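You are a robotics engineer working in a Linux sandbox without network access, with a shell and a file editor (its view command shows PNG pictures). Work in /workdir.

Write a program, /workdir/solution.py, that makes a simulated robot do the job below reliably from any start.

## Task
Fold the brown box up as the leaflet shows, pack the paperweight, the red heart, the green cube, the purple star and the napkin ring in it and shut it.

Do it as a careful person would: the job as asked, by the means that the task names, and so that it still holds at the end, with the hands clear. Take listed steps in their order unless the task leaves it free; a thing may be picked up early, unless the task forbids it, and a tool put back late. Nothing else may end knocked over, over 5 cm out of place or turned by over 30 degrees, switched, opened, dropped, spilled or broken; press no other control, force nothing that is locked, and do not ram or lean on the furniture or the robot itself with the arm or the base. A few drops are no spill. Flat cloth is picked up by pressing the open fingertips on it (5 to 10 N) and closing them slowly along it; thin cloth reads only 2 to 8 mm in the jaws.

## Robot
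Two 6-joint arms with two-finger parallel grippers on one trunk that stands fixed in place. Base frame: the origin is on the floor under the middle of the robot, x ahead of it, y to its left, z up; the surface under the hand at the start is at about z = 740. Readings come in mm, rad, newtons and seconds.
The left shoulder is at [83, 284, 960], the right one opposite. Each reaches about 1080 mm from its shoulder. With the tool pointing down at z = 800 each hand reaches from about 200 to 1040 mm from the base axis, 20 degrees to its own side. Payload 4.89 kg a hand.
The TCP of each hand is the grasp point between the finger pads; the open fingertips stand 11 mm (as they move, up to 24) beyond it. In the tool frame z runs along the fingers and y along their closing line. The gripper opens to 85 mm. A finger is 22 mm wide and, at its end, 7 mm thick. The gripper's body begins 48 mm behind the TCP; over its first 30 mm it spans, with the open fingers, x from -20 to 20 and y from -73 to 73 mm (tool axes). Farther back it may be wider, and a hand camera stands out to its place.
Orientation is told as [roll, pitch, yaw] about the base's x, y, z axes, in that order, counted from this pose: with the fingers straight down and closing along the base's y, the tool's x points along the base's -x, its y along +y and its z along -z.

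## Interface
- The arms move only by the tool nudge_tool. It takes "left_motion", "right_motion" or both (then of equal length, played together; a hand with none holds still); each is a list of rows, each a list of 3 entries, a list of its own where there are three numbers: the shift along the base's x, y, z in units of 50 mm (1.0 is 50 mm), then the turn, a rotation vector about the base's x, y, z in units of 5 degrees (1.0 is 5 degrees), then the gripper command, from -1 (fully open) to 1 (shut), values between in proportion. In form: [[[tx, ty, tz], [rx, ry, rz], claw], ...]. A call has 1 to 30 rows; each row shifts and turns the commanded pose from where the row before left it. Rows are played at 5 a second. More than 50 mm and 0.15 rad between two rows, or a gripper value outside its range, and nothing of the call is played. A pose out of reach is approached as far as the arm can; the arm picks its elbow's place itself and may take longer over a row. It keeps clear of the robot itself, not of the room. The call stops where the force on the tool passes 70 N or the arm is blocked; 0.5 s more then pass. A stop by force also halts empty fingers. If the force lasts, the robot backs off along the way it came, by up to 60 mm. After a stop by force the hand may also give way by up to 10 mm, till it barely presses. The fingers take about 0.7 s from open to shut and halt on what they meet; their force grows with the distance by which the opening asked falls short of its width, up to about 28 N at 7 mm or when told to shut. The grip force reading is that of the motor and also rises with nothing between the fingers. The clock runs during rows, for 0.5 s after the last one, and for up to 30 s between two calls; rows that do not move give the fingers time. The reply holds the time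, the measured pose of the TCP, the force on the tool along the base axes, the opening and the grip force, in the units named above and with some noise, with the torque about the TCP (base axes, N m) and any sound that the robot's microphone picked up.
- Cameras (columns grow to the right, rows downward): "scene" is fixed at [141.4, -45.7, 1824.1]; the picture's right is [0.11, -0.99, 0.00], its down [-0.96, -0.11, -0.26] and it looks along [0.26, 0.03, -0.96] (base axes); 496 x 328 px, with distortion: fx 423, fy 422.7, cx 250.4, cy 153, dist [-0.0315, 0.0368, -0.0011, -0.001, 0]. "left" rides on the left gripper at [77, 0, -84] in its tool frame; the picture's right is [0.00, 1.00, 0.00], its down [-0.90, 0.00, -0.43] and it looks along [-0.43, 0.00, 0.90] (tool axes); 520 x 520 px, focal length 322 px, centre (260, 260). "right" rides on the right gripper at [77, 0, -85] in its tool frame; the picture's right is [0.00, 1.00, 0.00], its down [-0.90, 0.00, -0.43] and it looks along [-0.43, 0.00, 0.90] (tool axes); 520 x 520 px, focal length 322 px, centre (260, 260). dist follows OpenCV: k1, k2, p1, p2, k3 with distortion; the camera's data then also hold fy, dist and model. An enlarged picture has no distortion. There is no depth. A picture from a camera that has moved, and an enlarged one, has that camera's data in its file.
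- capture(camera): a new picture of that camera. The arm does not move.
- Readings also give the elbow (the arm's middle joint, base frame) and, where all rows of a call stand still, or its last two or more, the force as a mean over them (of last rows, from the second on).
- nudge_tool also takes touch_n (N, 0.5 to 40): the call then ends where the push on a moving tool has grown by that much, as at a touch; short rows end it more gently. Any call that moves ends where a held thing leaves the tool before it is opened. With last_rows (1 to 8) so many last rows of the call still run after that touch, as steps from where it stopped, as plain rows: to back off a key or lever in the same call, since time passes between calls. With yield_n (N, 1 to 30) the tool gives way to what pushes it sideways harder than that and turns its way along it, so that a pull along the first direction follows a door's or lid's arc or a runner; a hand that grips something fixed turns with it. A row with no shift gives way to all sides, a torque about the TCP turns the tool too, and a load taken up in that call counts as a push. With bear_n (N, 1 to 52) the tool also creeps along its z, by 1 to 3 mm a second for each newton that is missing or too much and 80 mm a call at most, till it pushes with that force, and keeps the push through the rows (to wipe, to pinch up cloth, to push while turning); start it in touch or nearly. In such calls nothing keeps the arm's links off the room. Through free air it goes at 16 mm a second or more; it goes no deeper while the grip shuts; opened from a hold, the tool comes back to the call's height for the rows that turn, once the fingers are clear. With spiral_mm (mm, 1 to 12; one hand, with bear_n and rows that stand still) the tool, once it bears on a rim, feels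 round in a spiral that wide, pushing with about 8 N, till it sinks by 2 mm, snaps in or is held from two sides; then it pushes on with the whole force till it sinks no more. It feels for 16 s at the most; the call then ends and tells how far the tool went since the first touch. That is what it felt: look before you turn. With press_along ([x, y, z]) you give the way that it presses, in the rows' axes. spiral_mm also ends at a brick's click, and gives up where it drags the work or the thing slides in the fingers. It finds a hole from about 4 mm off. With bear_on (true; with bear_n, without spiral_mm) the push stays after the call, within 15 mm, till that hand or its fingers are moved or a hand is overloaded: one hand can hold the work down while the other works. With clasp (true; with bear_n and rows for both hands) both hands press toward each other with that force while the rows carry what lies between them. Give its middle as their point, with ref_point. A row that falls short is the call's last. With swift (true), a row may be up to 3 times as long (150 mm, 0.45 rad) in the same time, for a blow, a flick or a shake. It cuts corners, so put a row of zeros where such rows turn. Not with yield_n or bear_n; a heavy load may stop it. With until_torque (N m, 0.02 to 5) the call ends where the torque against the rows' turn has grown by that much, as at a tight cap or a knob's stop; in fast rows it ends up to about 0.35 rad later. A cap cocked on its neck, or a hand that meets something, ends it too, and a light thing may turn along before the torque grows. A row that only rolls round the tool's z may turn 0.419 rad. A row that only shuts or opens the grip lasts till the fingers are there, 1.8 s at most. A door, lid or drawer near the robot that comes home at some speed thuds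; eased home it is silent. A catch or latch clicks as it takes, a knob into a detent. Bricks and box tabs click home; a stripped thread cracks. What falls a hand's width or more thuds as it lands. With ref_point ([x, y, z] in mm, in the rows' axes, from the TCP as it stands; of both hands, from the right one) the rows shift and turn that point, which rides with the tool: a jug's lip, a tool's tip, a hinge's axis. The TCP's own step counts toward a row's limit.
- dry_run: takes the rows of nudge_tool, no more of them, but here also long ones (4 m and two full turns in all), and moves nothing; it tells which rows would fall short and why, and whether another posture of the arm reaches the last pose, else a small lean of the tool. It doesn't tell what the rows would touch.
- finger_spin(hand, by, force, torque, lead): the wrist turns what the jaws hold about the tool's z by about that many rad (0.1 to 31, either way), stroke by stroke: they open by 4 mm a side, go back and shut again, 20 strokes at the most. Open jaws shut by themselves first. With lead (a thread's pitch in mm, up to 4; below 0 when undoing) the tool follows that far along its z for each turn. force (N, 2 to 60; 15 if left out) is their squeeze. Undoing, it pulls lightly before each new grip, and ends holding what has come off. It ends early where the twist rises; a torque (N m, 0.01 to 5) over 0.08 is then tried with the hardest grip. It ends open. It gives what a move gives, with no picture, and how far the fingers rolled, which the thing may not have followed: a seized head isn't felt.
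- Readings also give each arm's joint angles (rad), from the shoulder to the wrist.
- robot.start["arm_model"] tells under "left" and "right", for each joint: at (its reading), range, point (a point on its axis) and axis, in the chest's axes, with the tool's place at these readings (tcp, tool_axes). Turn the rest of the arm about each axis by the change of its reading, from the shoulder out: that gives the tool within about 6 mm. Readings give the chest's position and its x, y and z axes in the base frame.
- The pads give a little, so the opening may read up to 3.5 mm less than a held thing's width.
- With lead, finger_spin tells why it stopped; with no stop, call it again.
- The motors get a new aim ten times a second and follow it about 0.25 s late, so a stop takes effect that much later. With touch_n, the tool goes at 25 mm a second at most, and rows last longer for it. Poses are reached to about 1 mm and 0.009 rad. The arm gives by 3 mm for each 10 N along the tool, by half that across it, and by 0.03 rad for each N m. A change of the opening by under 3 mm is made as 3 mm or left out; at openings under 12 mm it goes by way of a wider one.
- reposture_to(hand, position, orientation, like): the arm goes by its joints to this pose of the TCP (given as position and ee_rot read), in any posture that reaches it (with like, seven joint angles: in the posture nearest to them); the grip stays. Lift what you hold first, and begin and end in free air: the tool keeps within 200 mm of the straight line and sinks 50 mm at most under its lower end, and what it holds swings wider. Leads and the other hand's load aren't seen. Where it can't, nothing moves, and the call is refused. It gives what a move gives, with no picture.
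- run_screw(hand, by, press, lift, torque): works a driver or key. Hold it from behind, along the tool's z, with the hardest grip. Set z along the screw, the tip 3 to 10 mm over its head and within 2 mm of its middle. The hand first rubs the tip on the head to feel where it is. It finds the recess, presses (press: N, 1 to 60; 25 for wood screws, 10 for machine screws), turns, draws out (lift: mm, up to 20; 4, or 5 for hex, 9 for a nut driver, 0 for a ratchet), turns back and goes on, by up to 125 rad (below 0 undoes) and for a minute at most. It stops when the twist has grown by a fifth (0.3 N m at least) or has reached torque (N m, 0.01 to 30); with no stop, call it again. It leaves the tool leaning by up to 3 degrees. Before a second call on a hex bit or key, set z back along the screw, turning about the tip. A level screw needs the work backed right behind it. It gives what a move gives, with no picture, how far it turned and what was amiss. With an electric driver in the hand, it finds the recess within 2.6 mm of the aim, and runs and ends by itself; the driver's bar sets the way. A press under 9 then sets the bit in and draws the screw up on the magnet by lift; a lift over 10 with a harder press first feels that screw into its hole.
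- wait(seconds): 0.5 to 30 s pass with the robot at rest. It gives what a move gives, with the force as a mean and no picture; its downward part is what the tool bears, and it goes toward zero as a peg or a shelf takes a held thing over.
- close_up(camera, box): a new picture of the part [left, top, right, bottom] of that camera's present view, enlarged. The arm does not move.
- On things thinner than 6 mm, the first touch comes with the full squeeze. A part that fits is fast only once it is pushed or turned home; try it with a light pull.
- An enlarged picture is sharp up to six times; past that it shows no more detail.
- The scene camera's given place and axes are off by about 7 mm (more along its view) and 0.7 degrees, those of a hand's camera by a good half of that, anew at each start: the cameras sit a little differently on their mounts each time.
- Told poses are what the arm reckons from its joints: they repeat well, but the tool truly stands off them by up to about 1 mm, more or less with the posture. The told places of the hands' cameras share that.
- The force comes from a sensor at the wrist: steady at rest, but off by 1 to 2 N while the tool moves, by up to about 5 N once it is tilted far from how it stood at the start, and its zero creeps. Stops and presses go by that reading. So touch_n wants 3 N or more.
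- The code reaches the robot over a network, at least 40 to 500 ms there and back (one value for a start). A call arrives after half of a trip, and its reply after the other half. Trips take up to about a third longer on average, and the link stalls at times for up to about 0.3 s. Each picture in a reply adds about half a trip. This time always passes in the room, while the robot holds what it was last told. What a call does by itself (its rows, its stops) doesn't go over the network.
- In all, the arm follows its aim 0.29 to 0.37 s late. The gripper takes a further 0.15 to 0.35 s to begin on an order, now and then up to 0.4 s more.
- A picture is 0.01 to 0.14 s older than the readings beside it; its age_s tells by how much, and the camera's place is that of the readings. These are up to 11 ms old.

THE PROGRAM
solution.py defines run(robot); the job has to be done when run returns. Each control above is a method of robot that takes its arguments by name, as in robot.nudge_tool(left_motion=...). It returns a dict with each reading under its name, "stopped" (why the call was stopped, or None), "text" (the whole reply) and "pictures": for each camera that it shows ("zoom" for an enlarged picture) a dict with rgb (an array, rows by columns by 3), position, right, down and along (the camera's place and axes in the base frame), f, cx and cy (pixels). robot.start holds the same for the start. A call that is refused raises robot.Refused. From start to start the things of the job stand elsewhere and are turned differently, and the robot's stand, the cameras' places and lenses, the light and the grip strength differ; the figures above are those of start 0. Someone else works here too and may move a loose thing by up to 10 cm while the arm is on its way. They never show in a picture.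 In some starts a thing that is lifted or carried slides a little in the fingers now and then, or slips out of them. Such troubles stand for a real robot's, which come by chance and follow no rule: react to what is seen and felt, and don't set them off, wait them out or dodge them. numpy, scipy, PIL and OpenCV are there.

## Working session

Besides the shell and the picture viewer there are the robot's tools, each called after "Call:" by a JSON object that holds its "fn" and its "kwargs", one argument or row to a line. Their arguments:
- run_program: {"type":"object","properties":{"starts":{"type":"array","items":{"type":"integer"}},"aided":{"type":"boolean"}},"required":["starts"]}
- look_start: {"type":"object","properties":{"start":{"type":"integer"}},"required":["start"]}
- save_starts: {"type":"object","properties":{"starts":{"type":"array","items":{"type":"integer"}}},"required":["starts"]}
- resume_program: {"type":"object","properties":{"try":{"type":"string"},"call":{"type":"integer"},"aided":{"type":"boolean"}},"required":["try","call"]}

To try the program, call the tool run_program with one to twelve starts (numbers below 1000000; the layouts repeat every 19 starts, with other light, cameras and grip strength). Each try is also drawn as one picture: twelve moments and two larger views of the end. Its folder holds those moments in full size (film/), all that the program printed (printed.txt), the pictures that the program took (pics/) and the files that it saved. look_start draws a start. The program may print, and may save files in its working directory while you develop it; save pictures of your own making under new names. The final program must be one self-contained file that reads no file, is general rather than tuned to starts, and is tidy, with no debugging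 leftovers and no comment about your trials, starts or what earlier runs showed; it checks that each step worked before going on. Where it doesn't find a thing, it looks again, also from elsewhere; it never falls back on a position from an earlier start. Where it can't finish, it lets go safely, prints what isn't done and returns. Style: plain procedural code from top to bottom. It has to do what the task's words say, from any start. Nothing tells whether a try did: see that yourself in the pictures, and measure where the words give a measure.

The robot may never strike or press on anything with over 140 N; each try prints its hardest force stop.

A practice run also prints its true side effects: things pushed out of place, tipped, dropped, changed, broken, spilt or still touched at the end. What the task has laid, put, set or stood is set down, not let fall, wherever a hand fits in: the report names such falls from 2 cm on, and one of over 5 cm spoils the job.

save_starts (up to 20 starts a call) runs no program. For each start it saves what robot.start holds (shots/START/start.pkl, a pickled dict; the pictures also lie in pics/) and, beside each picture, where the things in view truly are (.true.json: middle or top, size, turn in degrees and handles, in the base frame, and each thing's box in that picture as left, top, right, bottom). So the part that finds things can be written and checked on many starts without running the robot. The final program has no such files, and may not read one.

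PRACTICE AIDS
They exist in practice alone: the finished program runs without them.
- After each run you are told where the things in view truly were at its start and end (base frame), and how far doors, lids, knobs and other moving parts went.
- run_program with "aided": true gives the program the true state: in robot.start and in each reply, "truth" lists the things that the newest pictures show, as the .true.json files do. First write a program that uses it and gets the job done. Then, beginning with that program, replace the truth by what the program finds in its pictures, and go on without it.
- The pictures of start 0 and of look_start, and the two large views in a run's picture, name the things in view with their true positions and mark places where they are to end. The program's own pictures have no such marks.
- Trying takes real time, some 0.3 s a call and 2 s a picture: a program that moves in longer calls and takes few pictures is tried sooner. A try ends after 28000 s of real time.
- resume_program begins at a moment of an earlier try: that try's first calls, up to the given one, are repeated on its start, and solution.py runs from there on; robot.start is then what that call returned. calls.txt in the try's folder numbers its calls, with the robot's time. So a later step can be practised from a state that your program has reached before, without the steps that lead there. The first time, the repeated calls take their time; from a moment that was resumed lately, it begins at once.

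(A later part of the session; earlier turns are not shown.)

```bash
cd /workdir; python3 -c "
import json
for i in [7,12,15]:
    T={}
    for c in ['scene','left','right']:
        for t in json.load(open(f'shots/{i}/pics/000_{c}.true.json'))['things']: T[t['name']]=t
    print('==',i)
    for n,t in T.items():
        if 'brown' in n: print('   ',{k:v for k,v in t.items() if k!='box'})
"
cat > solution.py <<'EOF'
import numpy as np
from scipy.spatial.transform import Rotation as Rot
import cv2

def run(robot):
    r = robot.start
    p = r['pictures']['scene']
    z = robot.close_up(camera='scene', box=[290, 25, 496, 235])
    z = robot.close_up(camera='scene', box=[310, 30, 410, 130])
    z = robot.close_up(camera='scene', box=[396, 50, 496, 150])
    z = robot.close_up(camera='scene', box=[290, 95, 390, 195])
    z = robot.close_up(camera='scene', box=[370, 120, 470, 220])
    z = robot.close_up(camera='scene', box=[160, 115, 360, 300])
    print({k:(v if k!='rgb' else v.shape) for k,v in z['pictures']['zoom'].items()})
    print(z['text'])
    r = robot.dry_run(right_motion=[[[0,0,-1],[0,0,0],-1]])
    print(r)
EOF
```

```text
== 7
    {'name': 'brown box', 'centre': [477.0, 54.0, 741.0], 'size': [173.0, 183.0, 3.0], 'yaw': 178.0, 'tilt': 0, 'foot_top_z': [740.0, 743.0]}
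    {'name': 'brown box inside', 'top': [477.0, 53.0, 743.0], 'size': [146.0, 146.0], 'yaw': 178.0}
    {'name': 'brown box left back ear', 'centre': [586.0, -68.0, 741.0], 'handles': [[574.0, -90.0, 741.0]], 'moves': 'turns', 'axis': [-1.0, 0.04, 0.0], 'pivot': [588.0, -38.0, 741.0], 'now': 0.0, 'shut_open': [90.0, 0.0]}
    {'name': 'brown box back wall', 'centre': [473.0, -64.0, 741.0], 'moves': 'turns', 'axis': [-1.0, 0.04, 0.0], 'pivot': [474.0, -37.0, 741.0], 'now': -0.0, 'shut_open': [90.0, 0.0]}
    {'name': 'brown box left side', 'centre': [591.0, 50.0, 741.0], 'moves': 'turns', 'axis': [-0.04, -1.0, 0.0], 'pivot': [564.0, 51.0, 741.0], 'now': 0.0, 'shut_open': [90.0, 0.0]}
    {'name': 'brown box left lid wing', 'centre': [571.0, -184.0, 741.0], 'handles': [[586.0, -197.0, 741.0]], 'moves': 'turns', 'axis': [-0.04, -1.0, 0.0], 'pivot': [550.0, -180.0, 741.0], 'now': 0.0, 'shut_open': [90.0, 0.0]}
    {'name': 'brown box lid', 'centre': [468.0, -177.0, 741.0], 'moves': 'turns', 'axis': [-1.0, 0.04, 0.0], 'pivot': [472.0, -90.0, 741.0], 'now': 0.0, 'shut_open': [90.0, 0.0]}
    {'name': 'brown box right back ear', 'centre': [360.0, -58.0, 741.0], 'handles': [[363.0, -81.0, 741.0]], 'moves': 'turns', 'axis': [-1.0, 0.04, 0.0], 'pivot': [360.0, -29.0, 741.0], 'now': 0.0, 'shut_open': [90.0, 0.0]}
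    {'name': 'brown box left front ear', 'centre': [595.0, 167.0, 741.0], 'handles': [[586.0, 190.0, 741.0]], 'moves': 'turns', 'axis': [1.0, -0.04, 0.0], 'pivot': [595.0, 138.0, 741.0], 'now': -0.0, 'shut_open': [90.0, 0.0]}
    {'name': 'brown box right side', 'centre': [364.0, 59.0, 741.0], 'moves': 'turns', 'axis': [0.04, 1.0, 0.0], 'pivot': [391.0, 58.0, 741.0], 'now': 0.0, 'shut_open': [90.0, 0.0]}
== 12
    {'name': 'brown box', 'centre': [326.0, -185.0, 741.0], 'size': [173.0, 183.0, 3.0], 'yaw': 177.0, 'tilt': 0, 'foot_top_z': [740.0, 743.0]}
    {'name': 'brown box inside', 'top': [326.0, -187.0, 743.0], 'size': [146.0, 146.0], 'yaw': 177.0}
    {'name': 'brown box left side', 'centre': [439.0, -191.0, 741.0], 'moves': 'turns', 'axis': [-0.05, -1.0, 0.0], 'pivot': [413.0, -190.0, 741.0], 'now': -0.0, 'shut_open': [90.0, 0.0]}
    {'name': 'brown box left front ear', 'centre': [445.0, -73.0, 741.0], 'handles': [[436.0, -50.0, 741.0]], 'moves': 'turns', 'axis': [1.0, -0.05, 0.0], 'pivot': [444.0, -103.0, 741.0], 'now': -0.0, 'shut_open': [90.0, 0.0]}
    {'name': 'brown box left back ear', 'centre': [434.0, -308.0, 741.0], 'handles': [[422.0, -330.0, 741.0]], 'moves': 'turns', 'axis': [-1.0, 0.05, 0.0], 'pivot': [436.0, -279.0, 741.0], 'now': 0.0, 'shut_open': [90.0, 0.0]}
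    {'name': 'brown box front wall', 'centre': [332.0, -67.0, 741.0], 'moves': 'turns', 'axis': [1.0, -0.05, 0.0], 'pivot': [331.0, -94.0, 741.0], 'now': -0.0, 'shut_open': [90.0, 0.0]}
    {'name': 'brown box wall top', 'centre': [334.0, -37.0, 741.0], 'moves': 'turns', 'axis': [1.0, -0.05, 0.0], 'pivot': [333.0, -41.0, 741.0], 'now': -0.0, 'shut_open': [90.0, 0.0]}
    {'name': 'brown box inner wall', 'centre': [335.0, -8.0, 741.0], 'handles': [[336.0, 10.0, 741.0]], 'moves': 'turns', 'axis': [1.0, -0.05, 0.0], 'pivot': [334.0, -34.0, 741.0], 'now': -0.0, 'shut_open': [90.0, 0.0]}
== 15
    {'name': 'brown box', 'centre': [428.0, -198.0, 741.0], 'size': [173.0, 183.0, 3.0], 'yaw': 147.0, 'tilt': 0, 'foot_top_z': [740.0, 743.0]}
    {'name': 'brown box inside', 'top': [427.0, -199.0, 743.0], 'size': [146.0, 146.0], 'yaw': 147.0}
    {'name': 'brown box left side', 'centre': [523.0, -259.0, 741.0], 'moves': 'turns', 'axis': [-0.54, -0.84, 0.0], 'pivot': [501.0, -245.0, 741.0], 'now': -0.0, 'shut_open': [90.0, 0.0]}
    {'name': 'brown box left front ear', 'centre': [587.0, -161.0, 741.0], 'handles': [[591.0, -136.0, 741.0]], 'moves': 'turns', 'axis': [0.84, -0.54, 0.0], 'pivot': [572.0, -186.0, 741.0], 'now': -0.0, 'shut_open': [90.0, 0.0]}
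    {'name': 'brown box left back ear', 'centre': [459.0, -358.0, 741.0], 'handles': [[438.0, -371.0, 741.0]], 'moves': 'turns', 'axis': [-0.84, 0.54, 0.0], 'pivot': [476.0, -334.0, 741.0], 'now': 0.0, 'shut_open': [90.0, 0.0]}
    {'name': 'brown box front wall', 'centre': [493.0, -99.0, 741.0], 'moves': 'turns', 'axis': [0.84, -0.54, 0.0], 'pivot': [478.0, -121.0, 741.0], 'now': -0.0, 'shut_open': [90.0, 0.0]}
    {'name': 'brown box wall top', 'centre': [509.0, -73.0, 741.0], 'moves': 'turns', 'axis': [0.84, -0.54, 0.0], 'pivot': [507.0, -76.0, 741.0], 'now': -0.0, 'shut_open': [90.0, 0.0]}
    {'name': 'brown box inner wall', 'centre': [525.0, -49.0, 741.0], 'handles': [[535.0, -34.0, 741.0]], 'moves': 'turns', 'axis': [0.84, -0.54, 0.0], 'pivot': [511.0, -71.0, 741.0], 'now': -0.0, 'shut_open': [90.0, 0.0]}
```

Call:
{"fn": "run_program", "kwargs": {
  "starts": [7],
  "aided": true
}}

```text
start 7: the program ran to its end; ended at 0 s after 7 calls; force stops 0; side effects: none; picture: runs/002_start7/film.png
truly, at the start (base frame, mm): brown box middle [477.0, 54.0, 741.0], turned 178.0 degrees; paperweight middle [692.0, 328.0, 757.0], turned 70.0 degrees; brown box inside top [477.0, 53.0, 743.0], turned 178.0 degrees; red heart middle [626.0, 271.0, 757.0], turned 81.0 degrees; green cube middle [609.0, 358.0, 762.0], turned 92.0 degrees; purple star middle [539.0, 301.0, 757.0], turned 103.0 degrees; napkin ring middle [527.0, 388.0, 759.0], turned 114.0 degrees; brown box left back ear middle [586.0, -68.0, 741.0], turned to 0.0 degrees (shut 90.0, open 0.0); box leaflet middle [780.0, -109.0, 873.0], turned -92.0 degrees; brown box back wall middle [473.0, -64.0, 741.0], turned to -0.0 degrees (shut 90.0, open 0.0); brown box left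 side middle [591.0, 50.0, 741.0], turned to 0.0 degrees (shut 90.0, open 0.0); brown box left lid wing middle [571.0, -184.0, 741.0], turned to 0.0 degrees (shut 90.0, open 0.0); brown box lid middle [468.0, -177.0, 741.0], turned to 0.0 degrees (shut 90.0, open 0.0); brown box right back ear middle [360.0, -58.0, 741.0], turned to 0.0 degrees (shut 90.0, open 0.0); brown box left front ear middle [595.0, 167.0, 741.0], turned to -0.0 degrees (shut 90.0, open 0.0); brown box right side middle [364.0, 59.0, 741.0], turned to 0.0 degrees (shut 90.0, open 0.0)
truly, at the end (base frame, mm): brown box middle [477.0, 54.0, 741.0], turned 178.0 degrees; paperweight middle [692.0, 328.0, 757.0], turned 70.0 degrees; brown box inside top [477.0, 53.0, 743.0], turned 178.0 degrees; red heart middle [626.0, 271.0, 757.0], turned 81.0 degrees; green cube middle [609.0, 358.0, 762.0], turned 92.0 degrees; purple star middle [539.0, 301.0, 757.0], turned 103.0 degrees; napkin ring middle [527.0, 388.0, 759.0], turned 114.0 degrees; brown box left back ear middle [586.0, -68.0, 741.0], turned to 0.0 degrees (shut 90.0, open 0.0); box leaflet middle [780.0, -109.0, 873.0], turned -92.0 degrees; brown box back wall middle [473.0, -64.0, 741.0], turned to -0.0 degrees (shut 90.0, open 0.0); brown box left side middle [591.0, 50.0, 741.0], turned to 0.0 degrees (shut 90.0, open 0.0); brown box left lid wing middle [571.0, -184.0, 741.0], turned to 0.0 degrees (shut 90.0, open 0.0); brown box lid middle [468.0, -177.0, 741.0], turned to 0.0 degrees (shut 90.0, open 0.0); brown box right back ear middle [360.0, -58.0, 741.0], turned to 0.0 degrees (shut 90.0, open 0.0); brown box left front ear middle [595.0, 167.0, 741.0], turned to -0.0 degrees (shut 90.0, open 0.0); brown box right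 side middle [364.0, 59.0, 741.0], turned to 0.0 degrees (shut 90.0, open 0.0)
truly, parts that move: brown box left back ear turns from 90 (shut) to 0 (open) degrees: 0 at the start, 0 to 0 on the way, 0 at the end; brown box back wall turns from 90 (shut) to 0 (open) degrees: -0 at the start, -0 to -0 on the way, -0 at the end; brown box left side turns from 90 (shut) to 0 (open) degrees: 0 at the start, 0 to 0 on the way, 0 at the end; brown box left lid wing turns from 90 (shut) to 0 (open) degrees: 0 at the start, 0 to 0 on the way, 0 at the end; brown box lid turns from 90 (shut) to 0 (open) degrees: 0 at the start, 0 to 0 on the way, 0 at the end; brown box right back ear turns from 90 (shut) to 0 (open) degrees: 0 at the start, 0 to 0 on the way, 0 at the end; brown box left front ear turns from 90 (shut) to 0 (open) degrees: -0 at the start, -0 to -0 on the way, -0 at the end; brown box right side turns from 90 (shut) to 0 (open) degrees: 0 at the start, 0 to 0 on the way, 0 at the end
9.0, 42.0, 19.0], 'yaw': 70.0, 'tilt': 0, 'foot_top_z': [748.0, 767.0]}, {'name': 'brown box inside', 'top': [477.0, 53.0, 743.0], 'size': [146.0, 146.0], 'yaw': 178.0}, {'name': 'red heart', 'centre': [626.0, 271.0, 757.0], 'size': [48.0, 44.0, 18.0], 'yaw': 81.0, 'tilt': 0, 'foot_top_z': [748.0, 766.0]}, {'name': 'green cube', 'centre': [609.0, 358.0, 762.0], 'size': [28.0, 28.0, 28.0], 'yaw': 92.0, 'tilt': 0, 'foot_top_z': [748.0, 776.0]}, {'name': 'purple star', 'centre': [539.0, 301.0, 757.0], 'size': [51.0, 49.0, 18.0], 'yaw': 103.0, 'tilt': 0, 'foot_top_z': [748.0, 766.0]}, {'name': 'napkin ring', 'centre': [527.0, 388.0, 759.0], 'size': [45.0, 45.0, 22.0], 'yaw': 114.0, 'tilt': 0, 'foot_top_z': [748.0, 770.0]}, {'name': 'brown box left back ear', 'centre': [586.0, -68.0,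 741.0], 'handles': [[574.0, -90.0, 741.0]], 'moves': 'turns', 'axis': [-1.0, 0.04, 0.0], 'pivot': [588.0, -38.0, 741.0], 'now': 0.0, 'shut_open': [90.0, 0.0]}, {'name': 'box leaflet', 'centre': [780.0, -109.0, 873.0], 'size': [420.0, 193.0, 265.0], 'yaw': -92.0, 'tilt': 0, 'foot_top_z': [740.0, 1005.0]}, {'name': 'brown box back wall', 'centre': [473.0, -64.0, 741.0], 'moves': 'turns', 'axis': [-1.0, 0.04, 0.0], 'pivot': [474.0, -37.0, 741.0], 'now': -0.0, 'shut_open': [90.0, 0.0]}, {'name': 'brown box left side', 'centre': [591.0, 50.0, 741.0], 'moves': 'turns', 'axis': [-0.04, -1.0, 0.0], 'pivot': [564.0, 51.0, 741.0], 'now': 0.0, 'shut_open': [90.0, 0.0]}, {'name': 'brown box left lid wing', 'centre': [571.0, -184.0, 741.0], 'handles': [[586.0, -197.0, 741.0]], 'moves': 'turns', 'axis': [-0.04, -1.0, 0.0], 'pivot': [550.0, -180.0, 741.0], 'now': 0.0, 'shut_open': [90.0, 0.0]}, {'name': 'brown box lid', 'centre': [468.0, -177.0, 741.0], 'moves': 'turns', 'axis': [-1.0, 0.04, 0.0], 'pivot': [472.0, -90.0, 741.0], 'now': 0.0, 'shut_open': [90.0, 0.0]}, {'name': 'brown box right back ear', 'centre': [360.0, -58.0, 741.0], 'handles': [[363.0, -81.0, 741.0]], 'moves': 'turns', 'axis': [-1.0, 0.04, 0.0], 'pivot': [360.0, -29.0, 741.0], 'now': 0.0, 'shut_open': [90.0, 0.0]}, {'name': 'brown box left front ear', 'centre': [595.0, 167.0, 741.0], 'handles': [[586.0, 190.0, 741.0]], 'moves': 'turns', 'axis': [1.0, -0.04, 0.0], 'pivot': [595.0, 138.0, 741.0], 'now': -0.0, 'shut_open': [90.0, 0.0]}, {'name': 'brown box right side', 'centre': [364.0, 59.0, 741.0], 'moves': 'turns', 'axis': [0.04, 1.0, 0.0], 'pivot': [391.0, 58.0, 741.0], 'now': 0.0, 'shut_open': [90.0, 0.0]}], 'pictures': {}}
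```

```bash
cd /workdir; ls -R runs/002_start7; head -c 1500 runs/002_start7/printed.txt; cat runs/002_start7/calls.txt; python3 -c "
import cv2,glob,numpy as np
fs=sorted(glob.glob('runs/002_start7/pics/*zoom*.png'))
ims=[cv2.imread(f) for f in fs]
print([i.shape for i in ims])
"
```

```text
runs/002_start7:
calls.txt
film
film.png
pics
printed.txt
solution.py

runs/002_start7/film:
00_0s.png
01_0s.png
02_0s.png
03_0s.png
04_0s.png
05_0s.png
06_0s.png
07_0s.png
08_0s.png
09_0s.png
10_0s.png
11_0s.png

runs/002_start7/pics:
000_left.json
000_left.png
000_right.json
000_right.png
000_scene.json
000_scene.png
001_zoom.json
001_zoom.png
002_zoom.json
002_zoom.png
003_zoom.json
003_zoom.png
004_zoom.json
004_zoom.png
005_zoom.json
005_zoom.png
006_zoom.json
006_zoom.png
{'position': array([ 121. , -575.4, 1382.3]), 'right': array([ 0.8426, -0.5386,  0.    ]), 'down': array([-0.3468, -0.5426, -0.7651]), 'along': array([ 0.4121,  0.6446, -0.6439]), 'f': 671.8, 'cx': 230.9, 'cy': 66.3, 'age_s': 0.08, 'rgb': (324, 496, 3)}
1.74 times; it has an f, cx and cy of its own
{'stopped': None, 'text': 'every row is in reach', 'every row is in reach': '', 'truth': [{'name': 'brown box', 'centre': [477.0, 54.0, 741.0], 'size': [173.0, 183.0, 3.0], 'yaw': 178.0, 'tilt': 0, 'foot_top_z': [740.0, 743.0]}, {'name': 'paperweight', 'centre': [692.0, 328.0, 757.0], 'size': [49.0, 42.0, 19.0], 'yaw': 70.0, 'tilt': 0, 'foot_top_z': [748.0, 767.0]}, {'name': 'brown box inside', 'top': [477.0, 53.0, 743.0], 'size': [146.0, 146.0], 'yaw': 178.0}, {'name': 'red heart', 'centre': [626.0, 271.0, 757.0], 'size': [48.0, 44.0, 18.0], 'yaw': 81.0, 'tilt': 0, 'foot_top_z': [748.0, 766.0]}, {'name': 'green cube', 'centre': [609.0, 358.0, 762.0], 'size': [28.0, 28.0, 28.0], 'yaw': 92.0, 'tilt': 0, 'foot_top_z':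 [748.0, 776.0]}, {'name': 'purple star', 'centre': [539.0, 301.0, 757.0], 'size': [51.0, 49.0, 18.0], 'yaw': 103.0, 'tilt': 0, 'foot_top_z': [748.0, 766.0]}, {'name': 'napkin ring', 'centre': [527.0, 388.0, 759.0], 'size': [45.0, 45.0, 22.0], 'yaw': 114.0, 'tilt': 0, 'foot_top_z': [748.0, 770.0]}, {'name': 'brown box left back ear', 'centre': [586.0, -68.0, 741.0], 'handles': [[574.0, -90.0, 741.0]], 'moves': 'turns', 'axis': [-1.0, 0.04, 0.0], 'pivot': [588.0, -38.0, 71 0.1 s close_up
2 0.1 s close_up
3 0.2 s close_up
4 0.2 s close_up
5 0.3 s close_up
6 0.4 s close_up
7 0.5 s dry_run
[(324, 496, 3), (324, 496, 3), (324, 496, 3), (324, 496, 3), (324, 496, 3), (324, 496, 3)]
```

```bash
cd /workdir; python3 -c "
import cv2,glob,numpy as np
fs=sorted(glob.glob('runs/002_start7/pics/*zoom*.png'))
ims=[cv2.resize(cv2.imread(f),None,fx=1.7,fy=1.7,interpolation=cv2.INTER_CUBIC) for f in fs]
cv2.imwrite('view/a.png',np.vstack([np.hstack(ims[i:i+2]) for i in (0,2,4)]))
"
```

```text
(no output)
```

View /workdir/view/a.png

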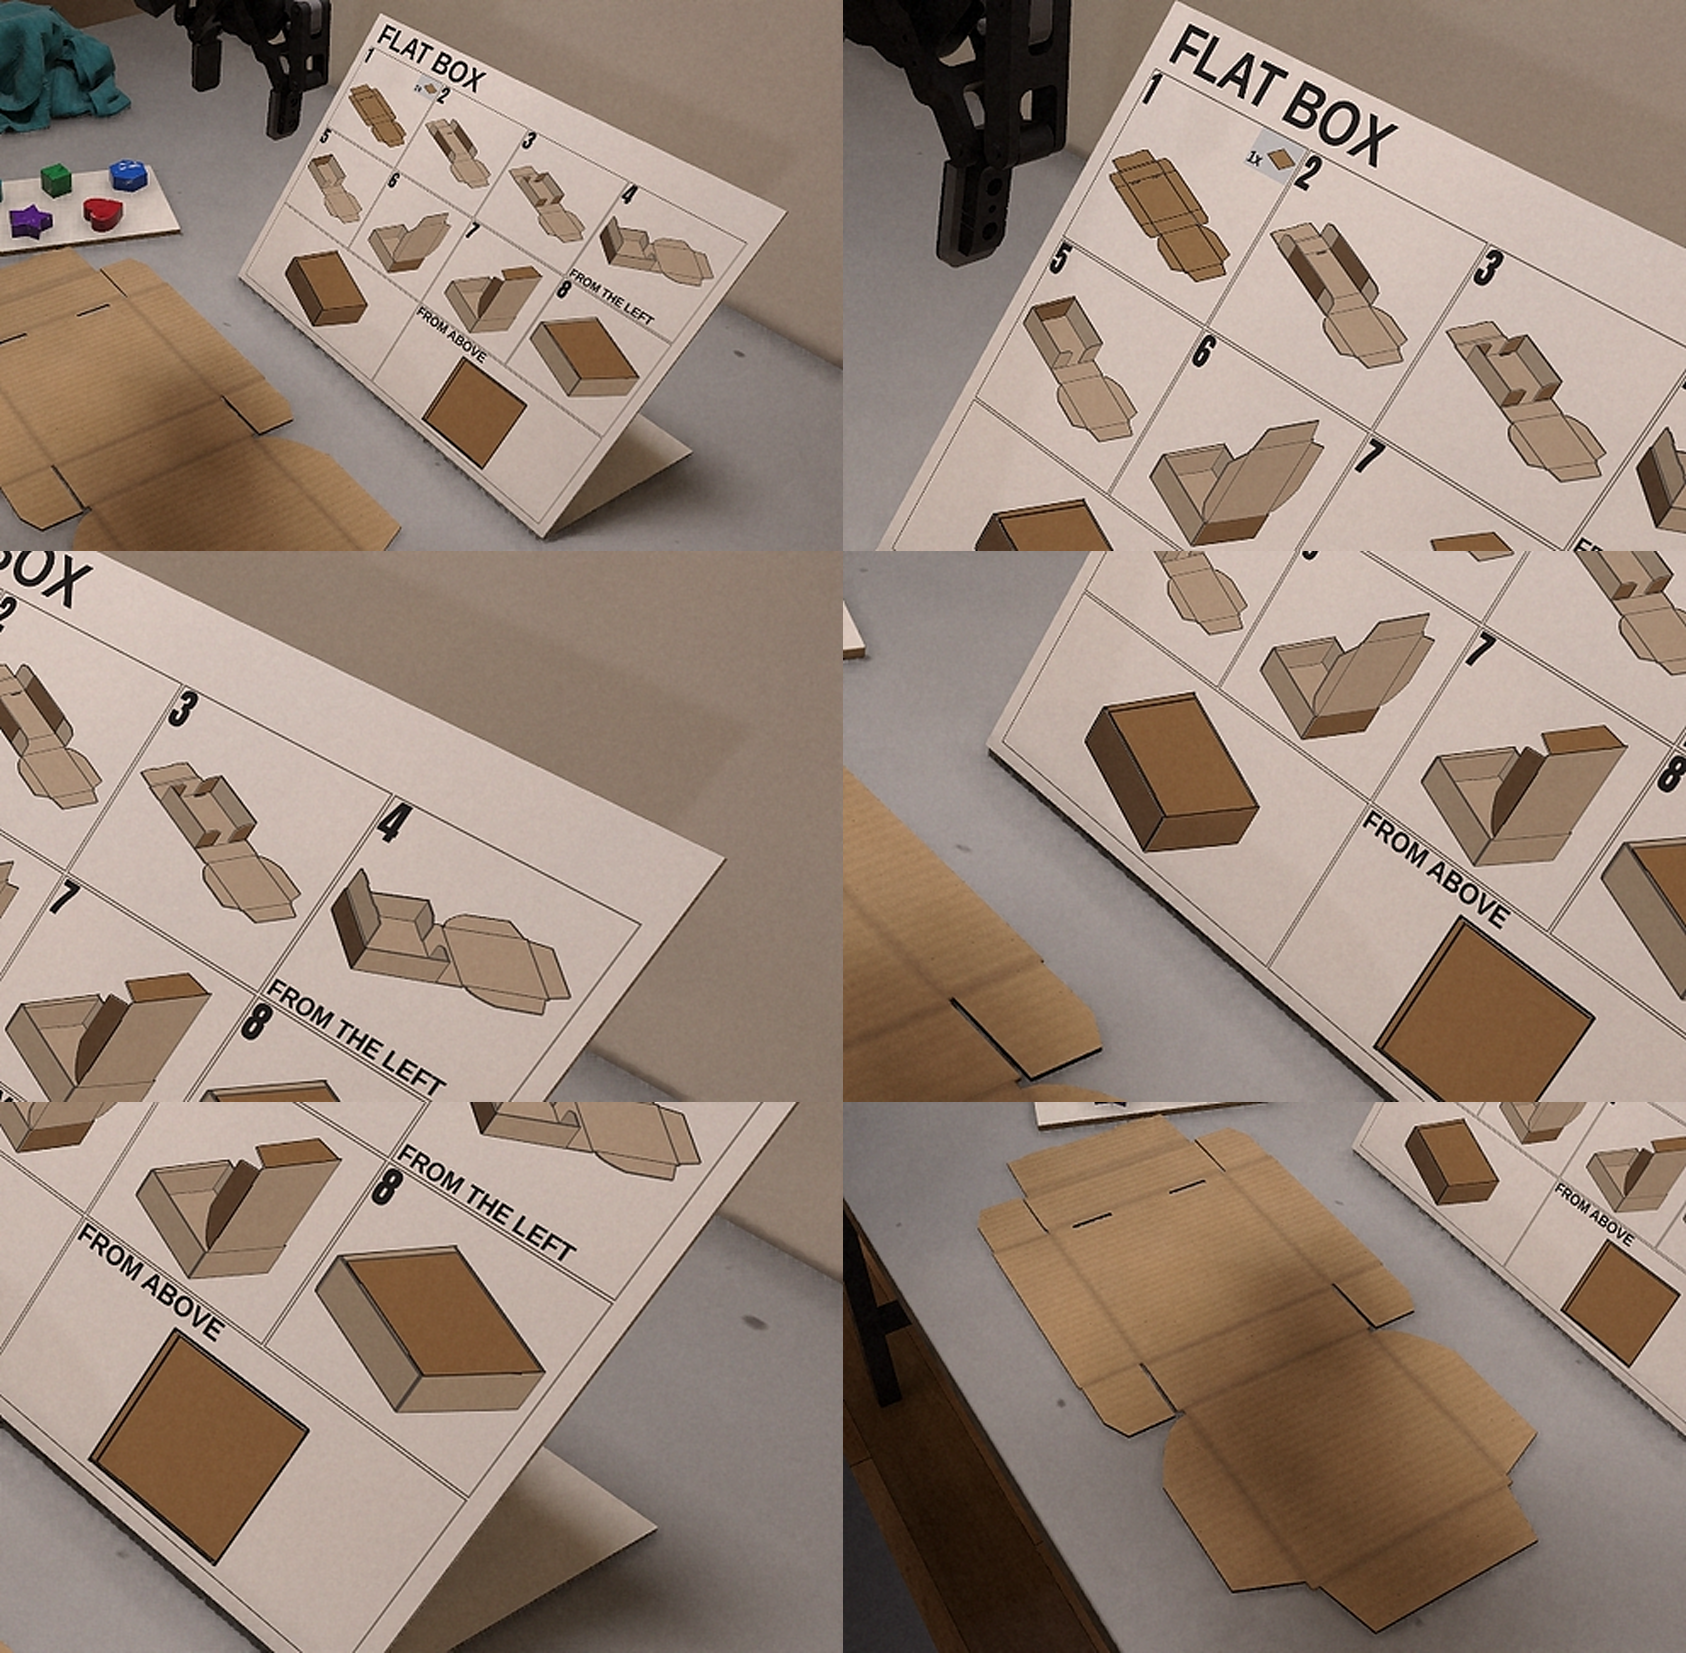

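View /workdir/runs/002_start7/film.png

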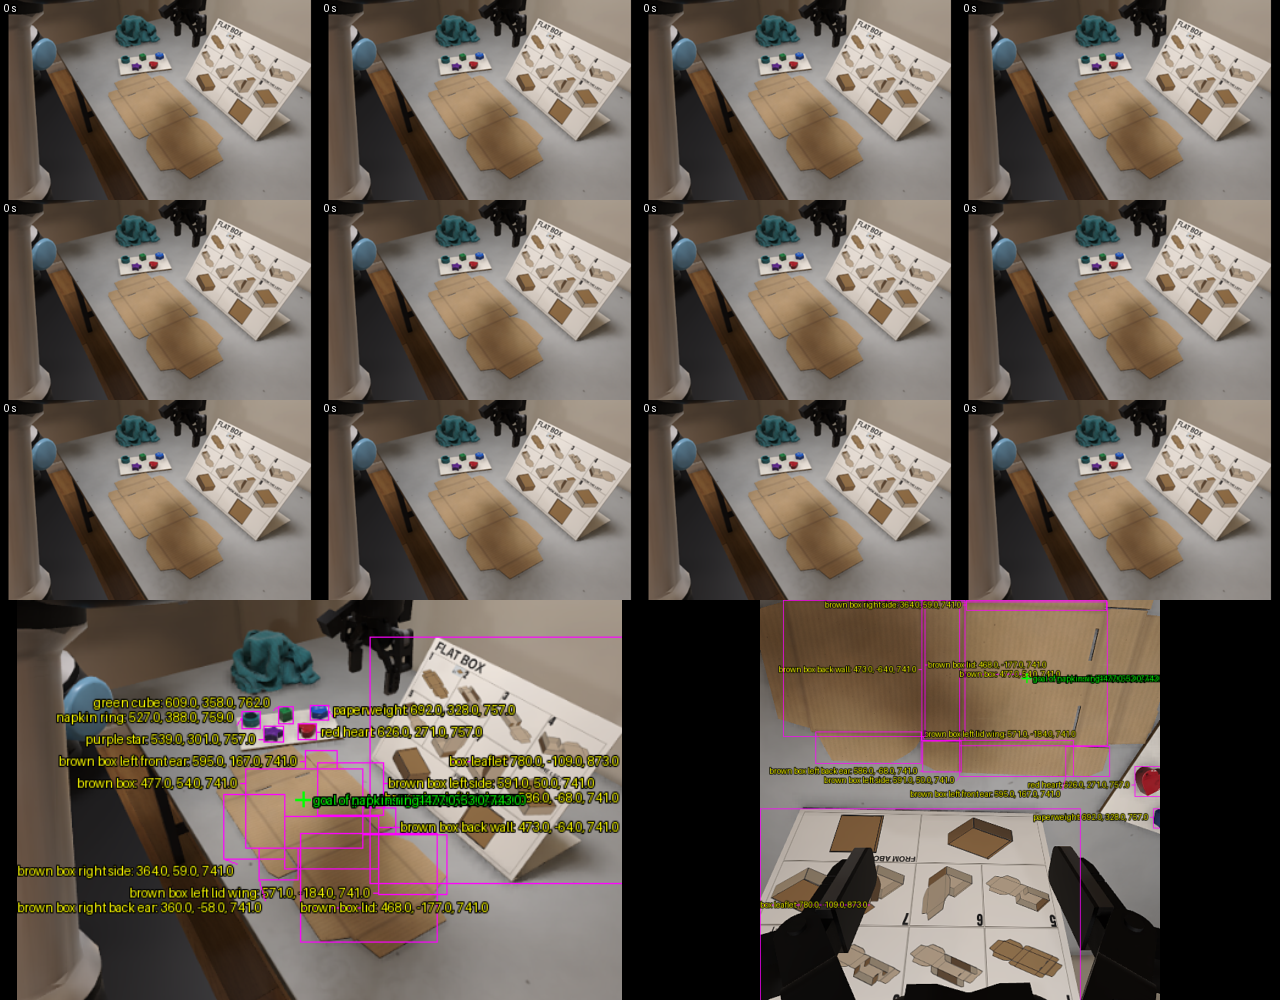

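```bash
cd /workdir; pip list 2>/dev/null | head -30; mkdir -p dev; cat > dev/lib.py <<'EOF'
import numpy as np
import cv2
from scipy.spatial.transform import Rotation as Rot

R_DOWN = np.diag([-1.0, 1.0, -1.0])
HANDS = ('left', 'right')
S = {}

def rx(d): return Rot.from_euler('x', d, degrees=True).as_matrix()
def ry(d): return Rot.from_euler('y', d, degrees=True).as_matrix()
def rz(d): return Rot.from_euler('z', d, degrees=True).as_matrix()
def rv(axis, d): return Rot.from_rotvec(np.radians(d) * np.asarray(axis, float) / np.linalg.norm(axis)).as_matrix()
def V(*a): return np.array(a, float)

def note(r):
    if 'left_position' in r:
        S['r'] = r
    if 'truth' in r:
        for t in r['truth']:
            S['T'][t['name']] = dict(t, t=r.get('time', S['r']['time']))
        S['lastT'] = r['truth']
    return r

def begin(robot):
    S['robot'] = robot; S['T'] = {}
    note(robot.start)
    S['w'] = {h: robot.start[h + '_width'] for h in HANDS}
    for h in HANDS:
        if S['w'][h] > 84: S['w'][h] = 85
        if S['w'][h] < 2: S['w'][h] = 0

def pose(h):
    r = S['r']
    return np.array(r[h + '_position'], float), Rot.from_euler('xyz', r[h + '_ee_rot']).as_matrix() @ R_DOWN

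def force(h): return np.array(S['r'][h + '_ft_force'], float)
def claw(w): return float(np.clip(1 - 2 * w / 85.0, -1, 1))

def rows_for(h, way, step=40.0, turn=7.5):
    """way: list of (p, R, w[, n])"""
    p, R = pose(h); w = S['w'][h]
    rows = []
    for item in way:
        q, Q, w2 = item[:3]
        q = p if q is None else np.asarray(q, float); Q = R if Q is None else Q; w2 = w if w2 is None else w2
        d = q - p; a = Rot.from_matrix(Q @ R.T).as_rotvec(degrees=True)
        n = max(1, int(np.ceil(np.linalg.norm(d) / step)), int(np.ceil(np.linalg.norm(a) / turn)), item[3] if len(item) > 3 else 1)
        for i in range(n):
            rows.append([list(d / n / 50), list(a / n / 5), claw(w + (w2 - w) * (i + 1) / n)])
        p, R, w = q, Q, w2
    S['w'][h] = w
    return rows

def move(left=None, right=None, step=40.0, turn=7.5, **kw):
    m = {}
    for h, way in (('left', left), ('right', right)):
        if way is not None: m[h] = rows_for(h, way, step, turn)
    n = max(len(v) for v in m.values())
    for h, v in m.items():
        v += [[[0, 0, 0], [0, 0, 0], v[-1][2]]] * (n - len(v))
    for i in range(0, n, 30):
        r = note(S['robot'].nudge_tool(**{h + '_motion': v[i:i + 30] for h, v in m.items()}, **kw))
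        if r['stopped']:
            print('   STOP:', r['stopped'])
            break
    return r

def go(h, *way, **kw): return move(**{h: list(way)}, **kw)

def snap(cam): return note(S['robot'].capture(camera=cam))['pictures'][cam]
def zoom(cam, box): return note(S['robot'].close_up(camera=cam, box=[int(b) for b in box]))['pictures']['zoom']

def project(pic, P):
    d = np.asarray(P, float) - pic['position']
    z = d @ pic['along']; x = d @ pic['right'] / z; y = d @ pic['down'] / z
    if 'dist' in pic:
        k1, k2, p1, p2, k3 = pic['dist']; r2 = x * x + y * y; g = 1 + r2 * (k1 + r2 * (k2 + r2 * k3))
        x, y = x * g + 2 * p1 * x * y + p2 * (r2 + 2 * x * x), y * g + p1 * (r2 + 2 * y * y) + 2 * p2 * x * y
    return np.stack([pic['cx'] + pic['f'] * x, pic['cy'] + pic.get('fy', pic['f']) * y], -1)

def true_frame():
    t = S['T']
    b = t['brown box']; th = b['yaw'] - 180
    S['o'] = V(b['centre'][0], b['centre'][1], 740); S['B'] = rz(th)

def W(u, v, z): return S['o'] + S['B'] @ V(u, v, z)
def toB(p): return S['B'].T @ (np.asarray(p, float) - S['o'])
def angles(): return {t['name'][10:]: t['now'] for t in S['lastT'] if 'moves' in t}
def show(h, tag=''):
    p, R = pose(h)
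    print(tag, h, 't=%.1f' % S['r']['time'], 'p', toB(p).round(1), 'F', (S['B'].T @ force(h)).round(1), 'w', S['r'][h + '_width'])
EOF
cat > dev/e1.py <<'EOF'

def run(robot):
    begin(robot); true_frame()
    import pickle
    out = []
    # camera straight down: tool pitched so that 'along' is vertical
    Rc = S['B'] @ ry(25.4) @ R_DOWN
    for (u, v) in [(0, 110), (0, -40), (0, -250)]:
        cam = W(u, v, 330)
        p = cam - Rc @ V(77, 0, -85)
        r = go('right', (p, Rc, None))
        print(r['text'], list(r['pictures']), p)
        pic = snap('right'); out.append(pic)
        print([t['name'] for t in S['lastT']])
        for box in [(90, 90, 270, 270), (250, 90, 430, 270), (90, 250, 270, 430), (250, 250, 430, 430)]:
            out.append(zoom('right', box))
            print(box, [t['name'][6:] for t in S['lastT']])
    pickle.dump((out, S['T']), open('survey.pkl', 'wb'))
EOF
cat dev/lib.py dev/e1.py > solution.py
```

```text
(no output)
```

Call:
{"fn": "run_program", "kwargs": {
  "starts": [8],
  "aided": true
}}

```text
start 8: the program ran to its end; ended at 10 s after 18 calls; force stops 0; side effects: none; picture: runs/003_start8/film.png
truly, at the start (base frame, mm): brown box middle [455.0, -165.0, 741.0], turned 165.0 degrees; paperweight middle [495.0, 196.0, 757.0], turned 89.0 degrees; brown box inside top [454.0, -167.0, 743.0], turned 165.0 degrees; red heart middle [451.0, 121.0, 757.0], turned 100.0 degrees; green cube middle [407.0, 197.0, 762.0], turned 111.0 degrees; purple star middle [360.0, 120.0, 757.0], turned 122.0 degrees; napkin ring middle [319.0, 198.0, 759.0], turned 133.0 degrees; brown box left side middle [564.0, -194.0, 741.0], turned to 0.0 degrees (shut 90.0, open 0.0); brown box left front ear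 middle [594.0, -80.0, 741.0], turned to -0.0 degrees (shut 90.0, open 0.0); brown box front wall middle [485.0, -50.0, 741.0], turned to -0.0 degrees (shut 90.0, open 0.0); brown box wall top middle [492.0, -22.0, 741.0], turned to -0.0 degrees (shut 90.0, open 0.0); teal t-shirt middle [657.0, 468.0, 786.0], its own corners (two of the hem, then the upper outer ends) [[662.0, 496.0, 786.0], [564.0, 458.0, 741.0], [640.0, 494.0, 741.0], [730.0, 349.0, 741.0]], the middle of its top edge [645.0, 439.0, 747.0], 12% lying open; brown box inner wall middle [500.0, 7.0, 741.0], turned to -0.0 degrees (shut 90.0, open 0.0); brown box left back ear middle [534.0, -307.0, 741.0], turned to 0.0 degrees (shut 90.0, open 0.0); brown box back wall middle [425.0, -279.0, 741.0], turned to -0.0 degrees (shut 90.0, open 0.0); box leaflet middle [817.0, -134.0, 873.0], turned -83.0 degrees
truly, at the end (base frame, mm): brown box middle [455.0, -165.0, 741.0], turned 165.0 degrees; paperweight middle [495.0, 196.0, 757.0], turned 89.0 degrees; brown box inside top [454.0, -167.0, 743.0], turned 165.0 degrees; red heart middle [451.0, 121.0, 757.0], turned 100.0 degrees; green cube middle [407.0, 197.0, 762.0], turned 111.0 degrees; purple star middle [360.0, 120.0, 757.0], turned 122.0 degrees; napkin ring middle [319.0, 198.0, 759.0], turned 133.0 degrees; brown box lid middle [396.0, -389.0, 741.0], turned to 0.0 degrees (shut 90.0, open 0.0); brown box left lid wing middle [495.0, -418.0, 741.0], turned to 0.0 degrees (shut 90.0, open 0.0); brown box lid flap middle [368.0, -493.0, 741.0], turned to 0.0 degrees (shut 90.0, open 0.0); brown box back wall middle [425.0, -279.0, 741.0], turned to -0.0 degrees (shut 90.0, open 0.0); brown box right lid wing middle [296.0, -366.0, 741.0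], turned to 0.0 degrees (shut 90.0, open 0.0); brown box left back ear middle [534.0, -307.0, 741.0], turned to 0.0 degrees (shut 90.0, open 0.0); teal t-shirt middle [657.0, 468.0, 786.0], its own corners (two of the hem, then the upper outer ends) [[662.0, 496.0, 786.0], [564.0, 458.0, 741.0], [640.0, 494.0, 741.0], [730.0, 349.0, 741.0]], the middle of its top edge [645.0, 439.0, 747.0], 12% lying open; brown box right back ear middle [316.0, -250.0, 741.0], turned to 0.0 degrees (shut 90.0, open 0.0); brown box left side middle [564.0, -194.0, 741.0], turned to 0.0 degrees (shut 90.0, open 0.0)
truly, parts that move: brown box left side turns from 90 (shut) to 0 (open) degrees: 0 at the start, 0 to 0 on the way, 0 at the end; brown box left front ear turns from 90 (shut) to 0 (open) degrees: -0 at the start, -0 to -0 on the way, -0 at the end; brown box front wall turns from 90 (shut) to 0 (open) degrees: -0 at the start, -0 to -0 on the way, -0 at the end; brown box wall top turns from 90 (shut) to 0 (open) degrees: -0 at the start, -0 to -0 on the way, -0 at the end; brown box inner wall turns from 90 (shut) to 0 (open) degrees: -0 at the start, -0 to -0 on the way, -0 at the end; brown box left back ear turns from 90 (shut) to 0 (open) degrees: 0 at the start, 0 to 0 on the way, 0 at the end; brown box back wall turns from 90 (shut) to 0 (open) degrees: -0 at the start, -0 to -0 on the way, -0 at the end; brown box right front ear turns from 90 (shut) to 0 (open) degrees: -0 at the start, -0 to -0 on the way, -0 at the end
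 ' ring', 'box back wall', 'box left side', 'box left back ear', 'box right side', 'box front wall', 'box right back ear', 'box left front ear', '-shirt', 'box wall top']
(250, 250, 430, 430) ['box', 'eight', 'box inside', 'art', 'cube', ' star', ' ring', 'box back wall', 'box left side', 'box left back ear', 'box right side', 'box front wall', 'box right back ear', 'box left front ear', '-shirt', 'box wall top']
time: 8.5
left_position: [608.0, 376.0, 1056.8]
left_ee_rot: [0.0, 0.0, 0.0]
left_ft_force: [0.0, -0.2, 0.1]
left_torque: [0.02, -0.01, 0.01]
left_width: 85.3
left_gripper_force: 0.1
left_joint angles: [-0.166, 0.119, 0.0, 1.667, 1.784, 1.571, -0.166]
left_elbow: [111.0, 420.9, 1382.1]
right_position: [423.1, -414.6, 960.1]
right_ee_rot: [-0.004, 0.443, -0.265]
right_ft_force: [-0.9, 0.4, -0.5]
right_torque: [-0.07, -0.09, -0.01]
right_width: 85.3
right_gripper_force: 0.0
right_joint angles: [-0.339, -0.005, 0.0, 2.007, 1.559, 1.606, -0.066]
right_elbow: [59.9, -413.0, 1384.9]
right joints allow a turn about the tool's z of: [2.967, -2.967]
chest position: [0.0, -0.1, 960.0]
chest axes: [[1.0, -0.0001, 0.0], [0.0001, 1.0, 0.0], [0.0, 0.0, 1.0]] [] [ 422.26480572 -415.04767623  960.18849483]
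['brown box', 'paperweight', 'brown box inside', 'red heart', 'green cube', 'purple star', 'napkin ring', 'brown box lid', 'brown box left lid wing', 'brown box lid flap', 'brown box back wall', 'brown box right lid wing', 'brown box left back ear', 'teal t-shirt', 'brown box right back ear', 'brown box left side']
(90, 90, 270, 270) ['box', 'eight', 'box inside', 'art', 'cube', ' star', ' ring', 'box lid', 'box left lid wing', 'box lid flap', 'box back wall', 'box right lid wing', 'box left back ear', '-shirt', 'box right back ear', 'box left side']
(250, 90, 430, 270) ['box', 'eight', 'box inside', 'art', 'cube', ' star', ' ring', 'box lid', 'box left lid wing', 'box lid flap', 'box back wall', 'box right lid wing', 'box left back ear', '-shirt', 'box right back ear', 'box left side']
(90, 250, 270, 430) ['box', 'eight', 'box inside', 'art', 'cube', ' star', ' ring', 'box lid', 'box left lid wing', 'box lid flap', 'box back wall', 'box right lid wing', 'box left back ear', '-shirt', 'box right back ear', 'box left side']
(250, 250, 430, 430) ['box', 'eight', 'box inside', 'art', 'cube', ' star', ' ring', 'box lid', 'box left lid wing', 'box lid flap', 'box back wall', 'box right lid wing', 'box left back ear', '-shirt', 'box right back ear', 'box left side']
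```

```bash
cd /workdir; ls runs/003_start8; cat > dev/ortho.py <<'EOF'
import sys,pickle; sys.path.insert(0,'dev')
from lib import *
out,T=pickle.load(open('runs/003_start8/survey.pkl','rb'))
S['T']=T; true_frame()
# refine the angle from far pivots
for n,t in T.items():
    if 'moves' in t:
        print(n[10:], 'c',toB(t['centre']).round(1),'piv',toB(t['pivot']).round(1),'ax',(S['B'].T@t['axis']).round(2),[toB(h).round(1) for h in t.get('handles',[])],t['shut_open'])
sc=3.0
us=np.arange(-160,160,1/sc); vs=np.arange(-400,230,1/sc)
Vv,Uu=np.meshgrid(vs[::-1],us[::-1])
P=S['o']+np.stack([Uu,Vv,Uu*0+3],-1)@S['B'].T
img=np.zeros(Uu.shape+(3,),np.uint8); best=np.full(Uu.shape,1e9)
for p in out:
    uv=project(p,P).astype(np.float32); h,w=p['rgb'].shape[:2]
    ok=(uv[...,0]>1)&(uv[...,0]<w-2)&(uv[...,1]>1)&(uv[...,1]<h-2)
    d=np.linalg.norm((P-p['position'])[...,:2],axis=-1)+(1000 if p['f']<400 else 0)
    ok&=d<best; best[ok]=d[ok]
    img[ok]=cv2.remap(p['rgb'],uv[...,0],uv[...,1],cv2.INTER_CUBIC)[ok]
img=img[...,::-1].copy()
for v in range(-400,230,20):
    x=int((vs[-1]-v)*sc); cv2.line(img,(x,0),(x,12),(0,255,255)); cv2.putText(img,str(v),(x-15,25),0,0.4,(0,255,255))
for u in range(-160,160,20):
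    y=int((us[-1]-u)*sc); cv2.line(img,(0,y),(12,y),(0,255,255)); cv2.putText(img,str(u),(14,y+4),0,0.4,(0,255,255))
cv2.imwrite('view/ortho.png',img)
EOF
python3 dev/ortho.py
```

```text
calls.txt
film
film.png
pics
printed.txt
solution.py
survey.pkl
left side c [112.8   0.2   1. ] piv [85.9  0.2  1. ] ax [ 0.01 -1.    0.  ] [] [90.0, 0.0]
left front ear c [112.3 118.1   1. ] piv [112.7  89.2   1. ] ax [1.   0.01 0.  ] [array([101. , 140.9,   1. ])] [90.0, 0.0]
front wall c [ -0.8 118.8   1. ] piv [-0.8 91.9  1. ] ax [1.   0.01 0.  ] [] [90.0, 0.0]
wall top c [ -1.3 147.7   1. ] piv [ -1.5 144.5   1. ] ax [1.   0.01 0.  ] [] [90.0, 0.0]
inner wall c [ -1.1 177.8   1. ] piv [ -1.3 151.8   1. ] ax [1.   0.01 0.  ] [array([ -1.6, 195.2,   1. ])] [90.0, 0.0]
left back ear c [ 113.1 -116.7    1. ] piv [113.5 -87.6   1. ] ax [-1.   -0.01  0.  ] [array([ 102.5, -139.2,    1. ])] [90.0, 0.0]
back wall c [   0.5 -117.9    1. ] piv [ -0.4 -91.2   1. ] ax [-1.   -0.01  0.  ] [] [90.0, 0.0]
right front ear c [-114.3  117.4    1. ] piv [-114.5   87.3    1. ] ax [1.   0.01 0.  ] [array([-109.8,  139.3,    1. ])] [90.0, 0.0]
right side c [-113.8   -0.5    1. ] piv [-86.8  -0.5   1. ] ax [-0.01  1.    0.  ] [] [90.0, 0.0]
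right back ear c [-112.3 -118.1    1. ] piv [-114.   -88.5    1. ] ax [-1.   -0.01  0.  ] [array([-108.2, -140.8,    1. ])] [90.0, 0.0]
lid c [   1.  -231.6    1. ] piv [   0.5 -144.8    1. ] ax [-1.   -0.01  0.  ] [] [90.0, 0.0]
left lid wing c [ 104.1 -234.     1. ] piv [  82.5 -230.5    1. ] ax [ 0.01 -1.    0.  ] [array([ 119.9, -246.4,    1. ])] [90.0, 0.0]
lid flap c [   0.9 -339.3    1. ] piv [   1.2 -317.5    1. ] ax [-1.   -0.01  0.  ] [array([   1.8, -354.6,    1. ])] [90.0, 0.0]
right lid wing c [-101.6 -235.3    1. ] piv [ -80.8 -231.8    1. ] ax [-0.01  1.    0.  ] [array([-117.8, -247.9,    1. ])] [90.0, 0.0]
```

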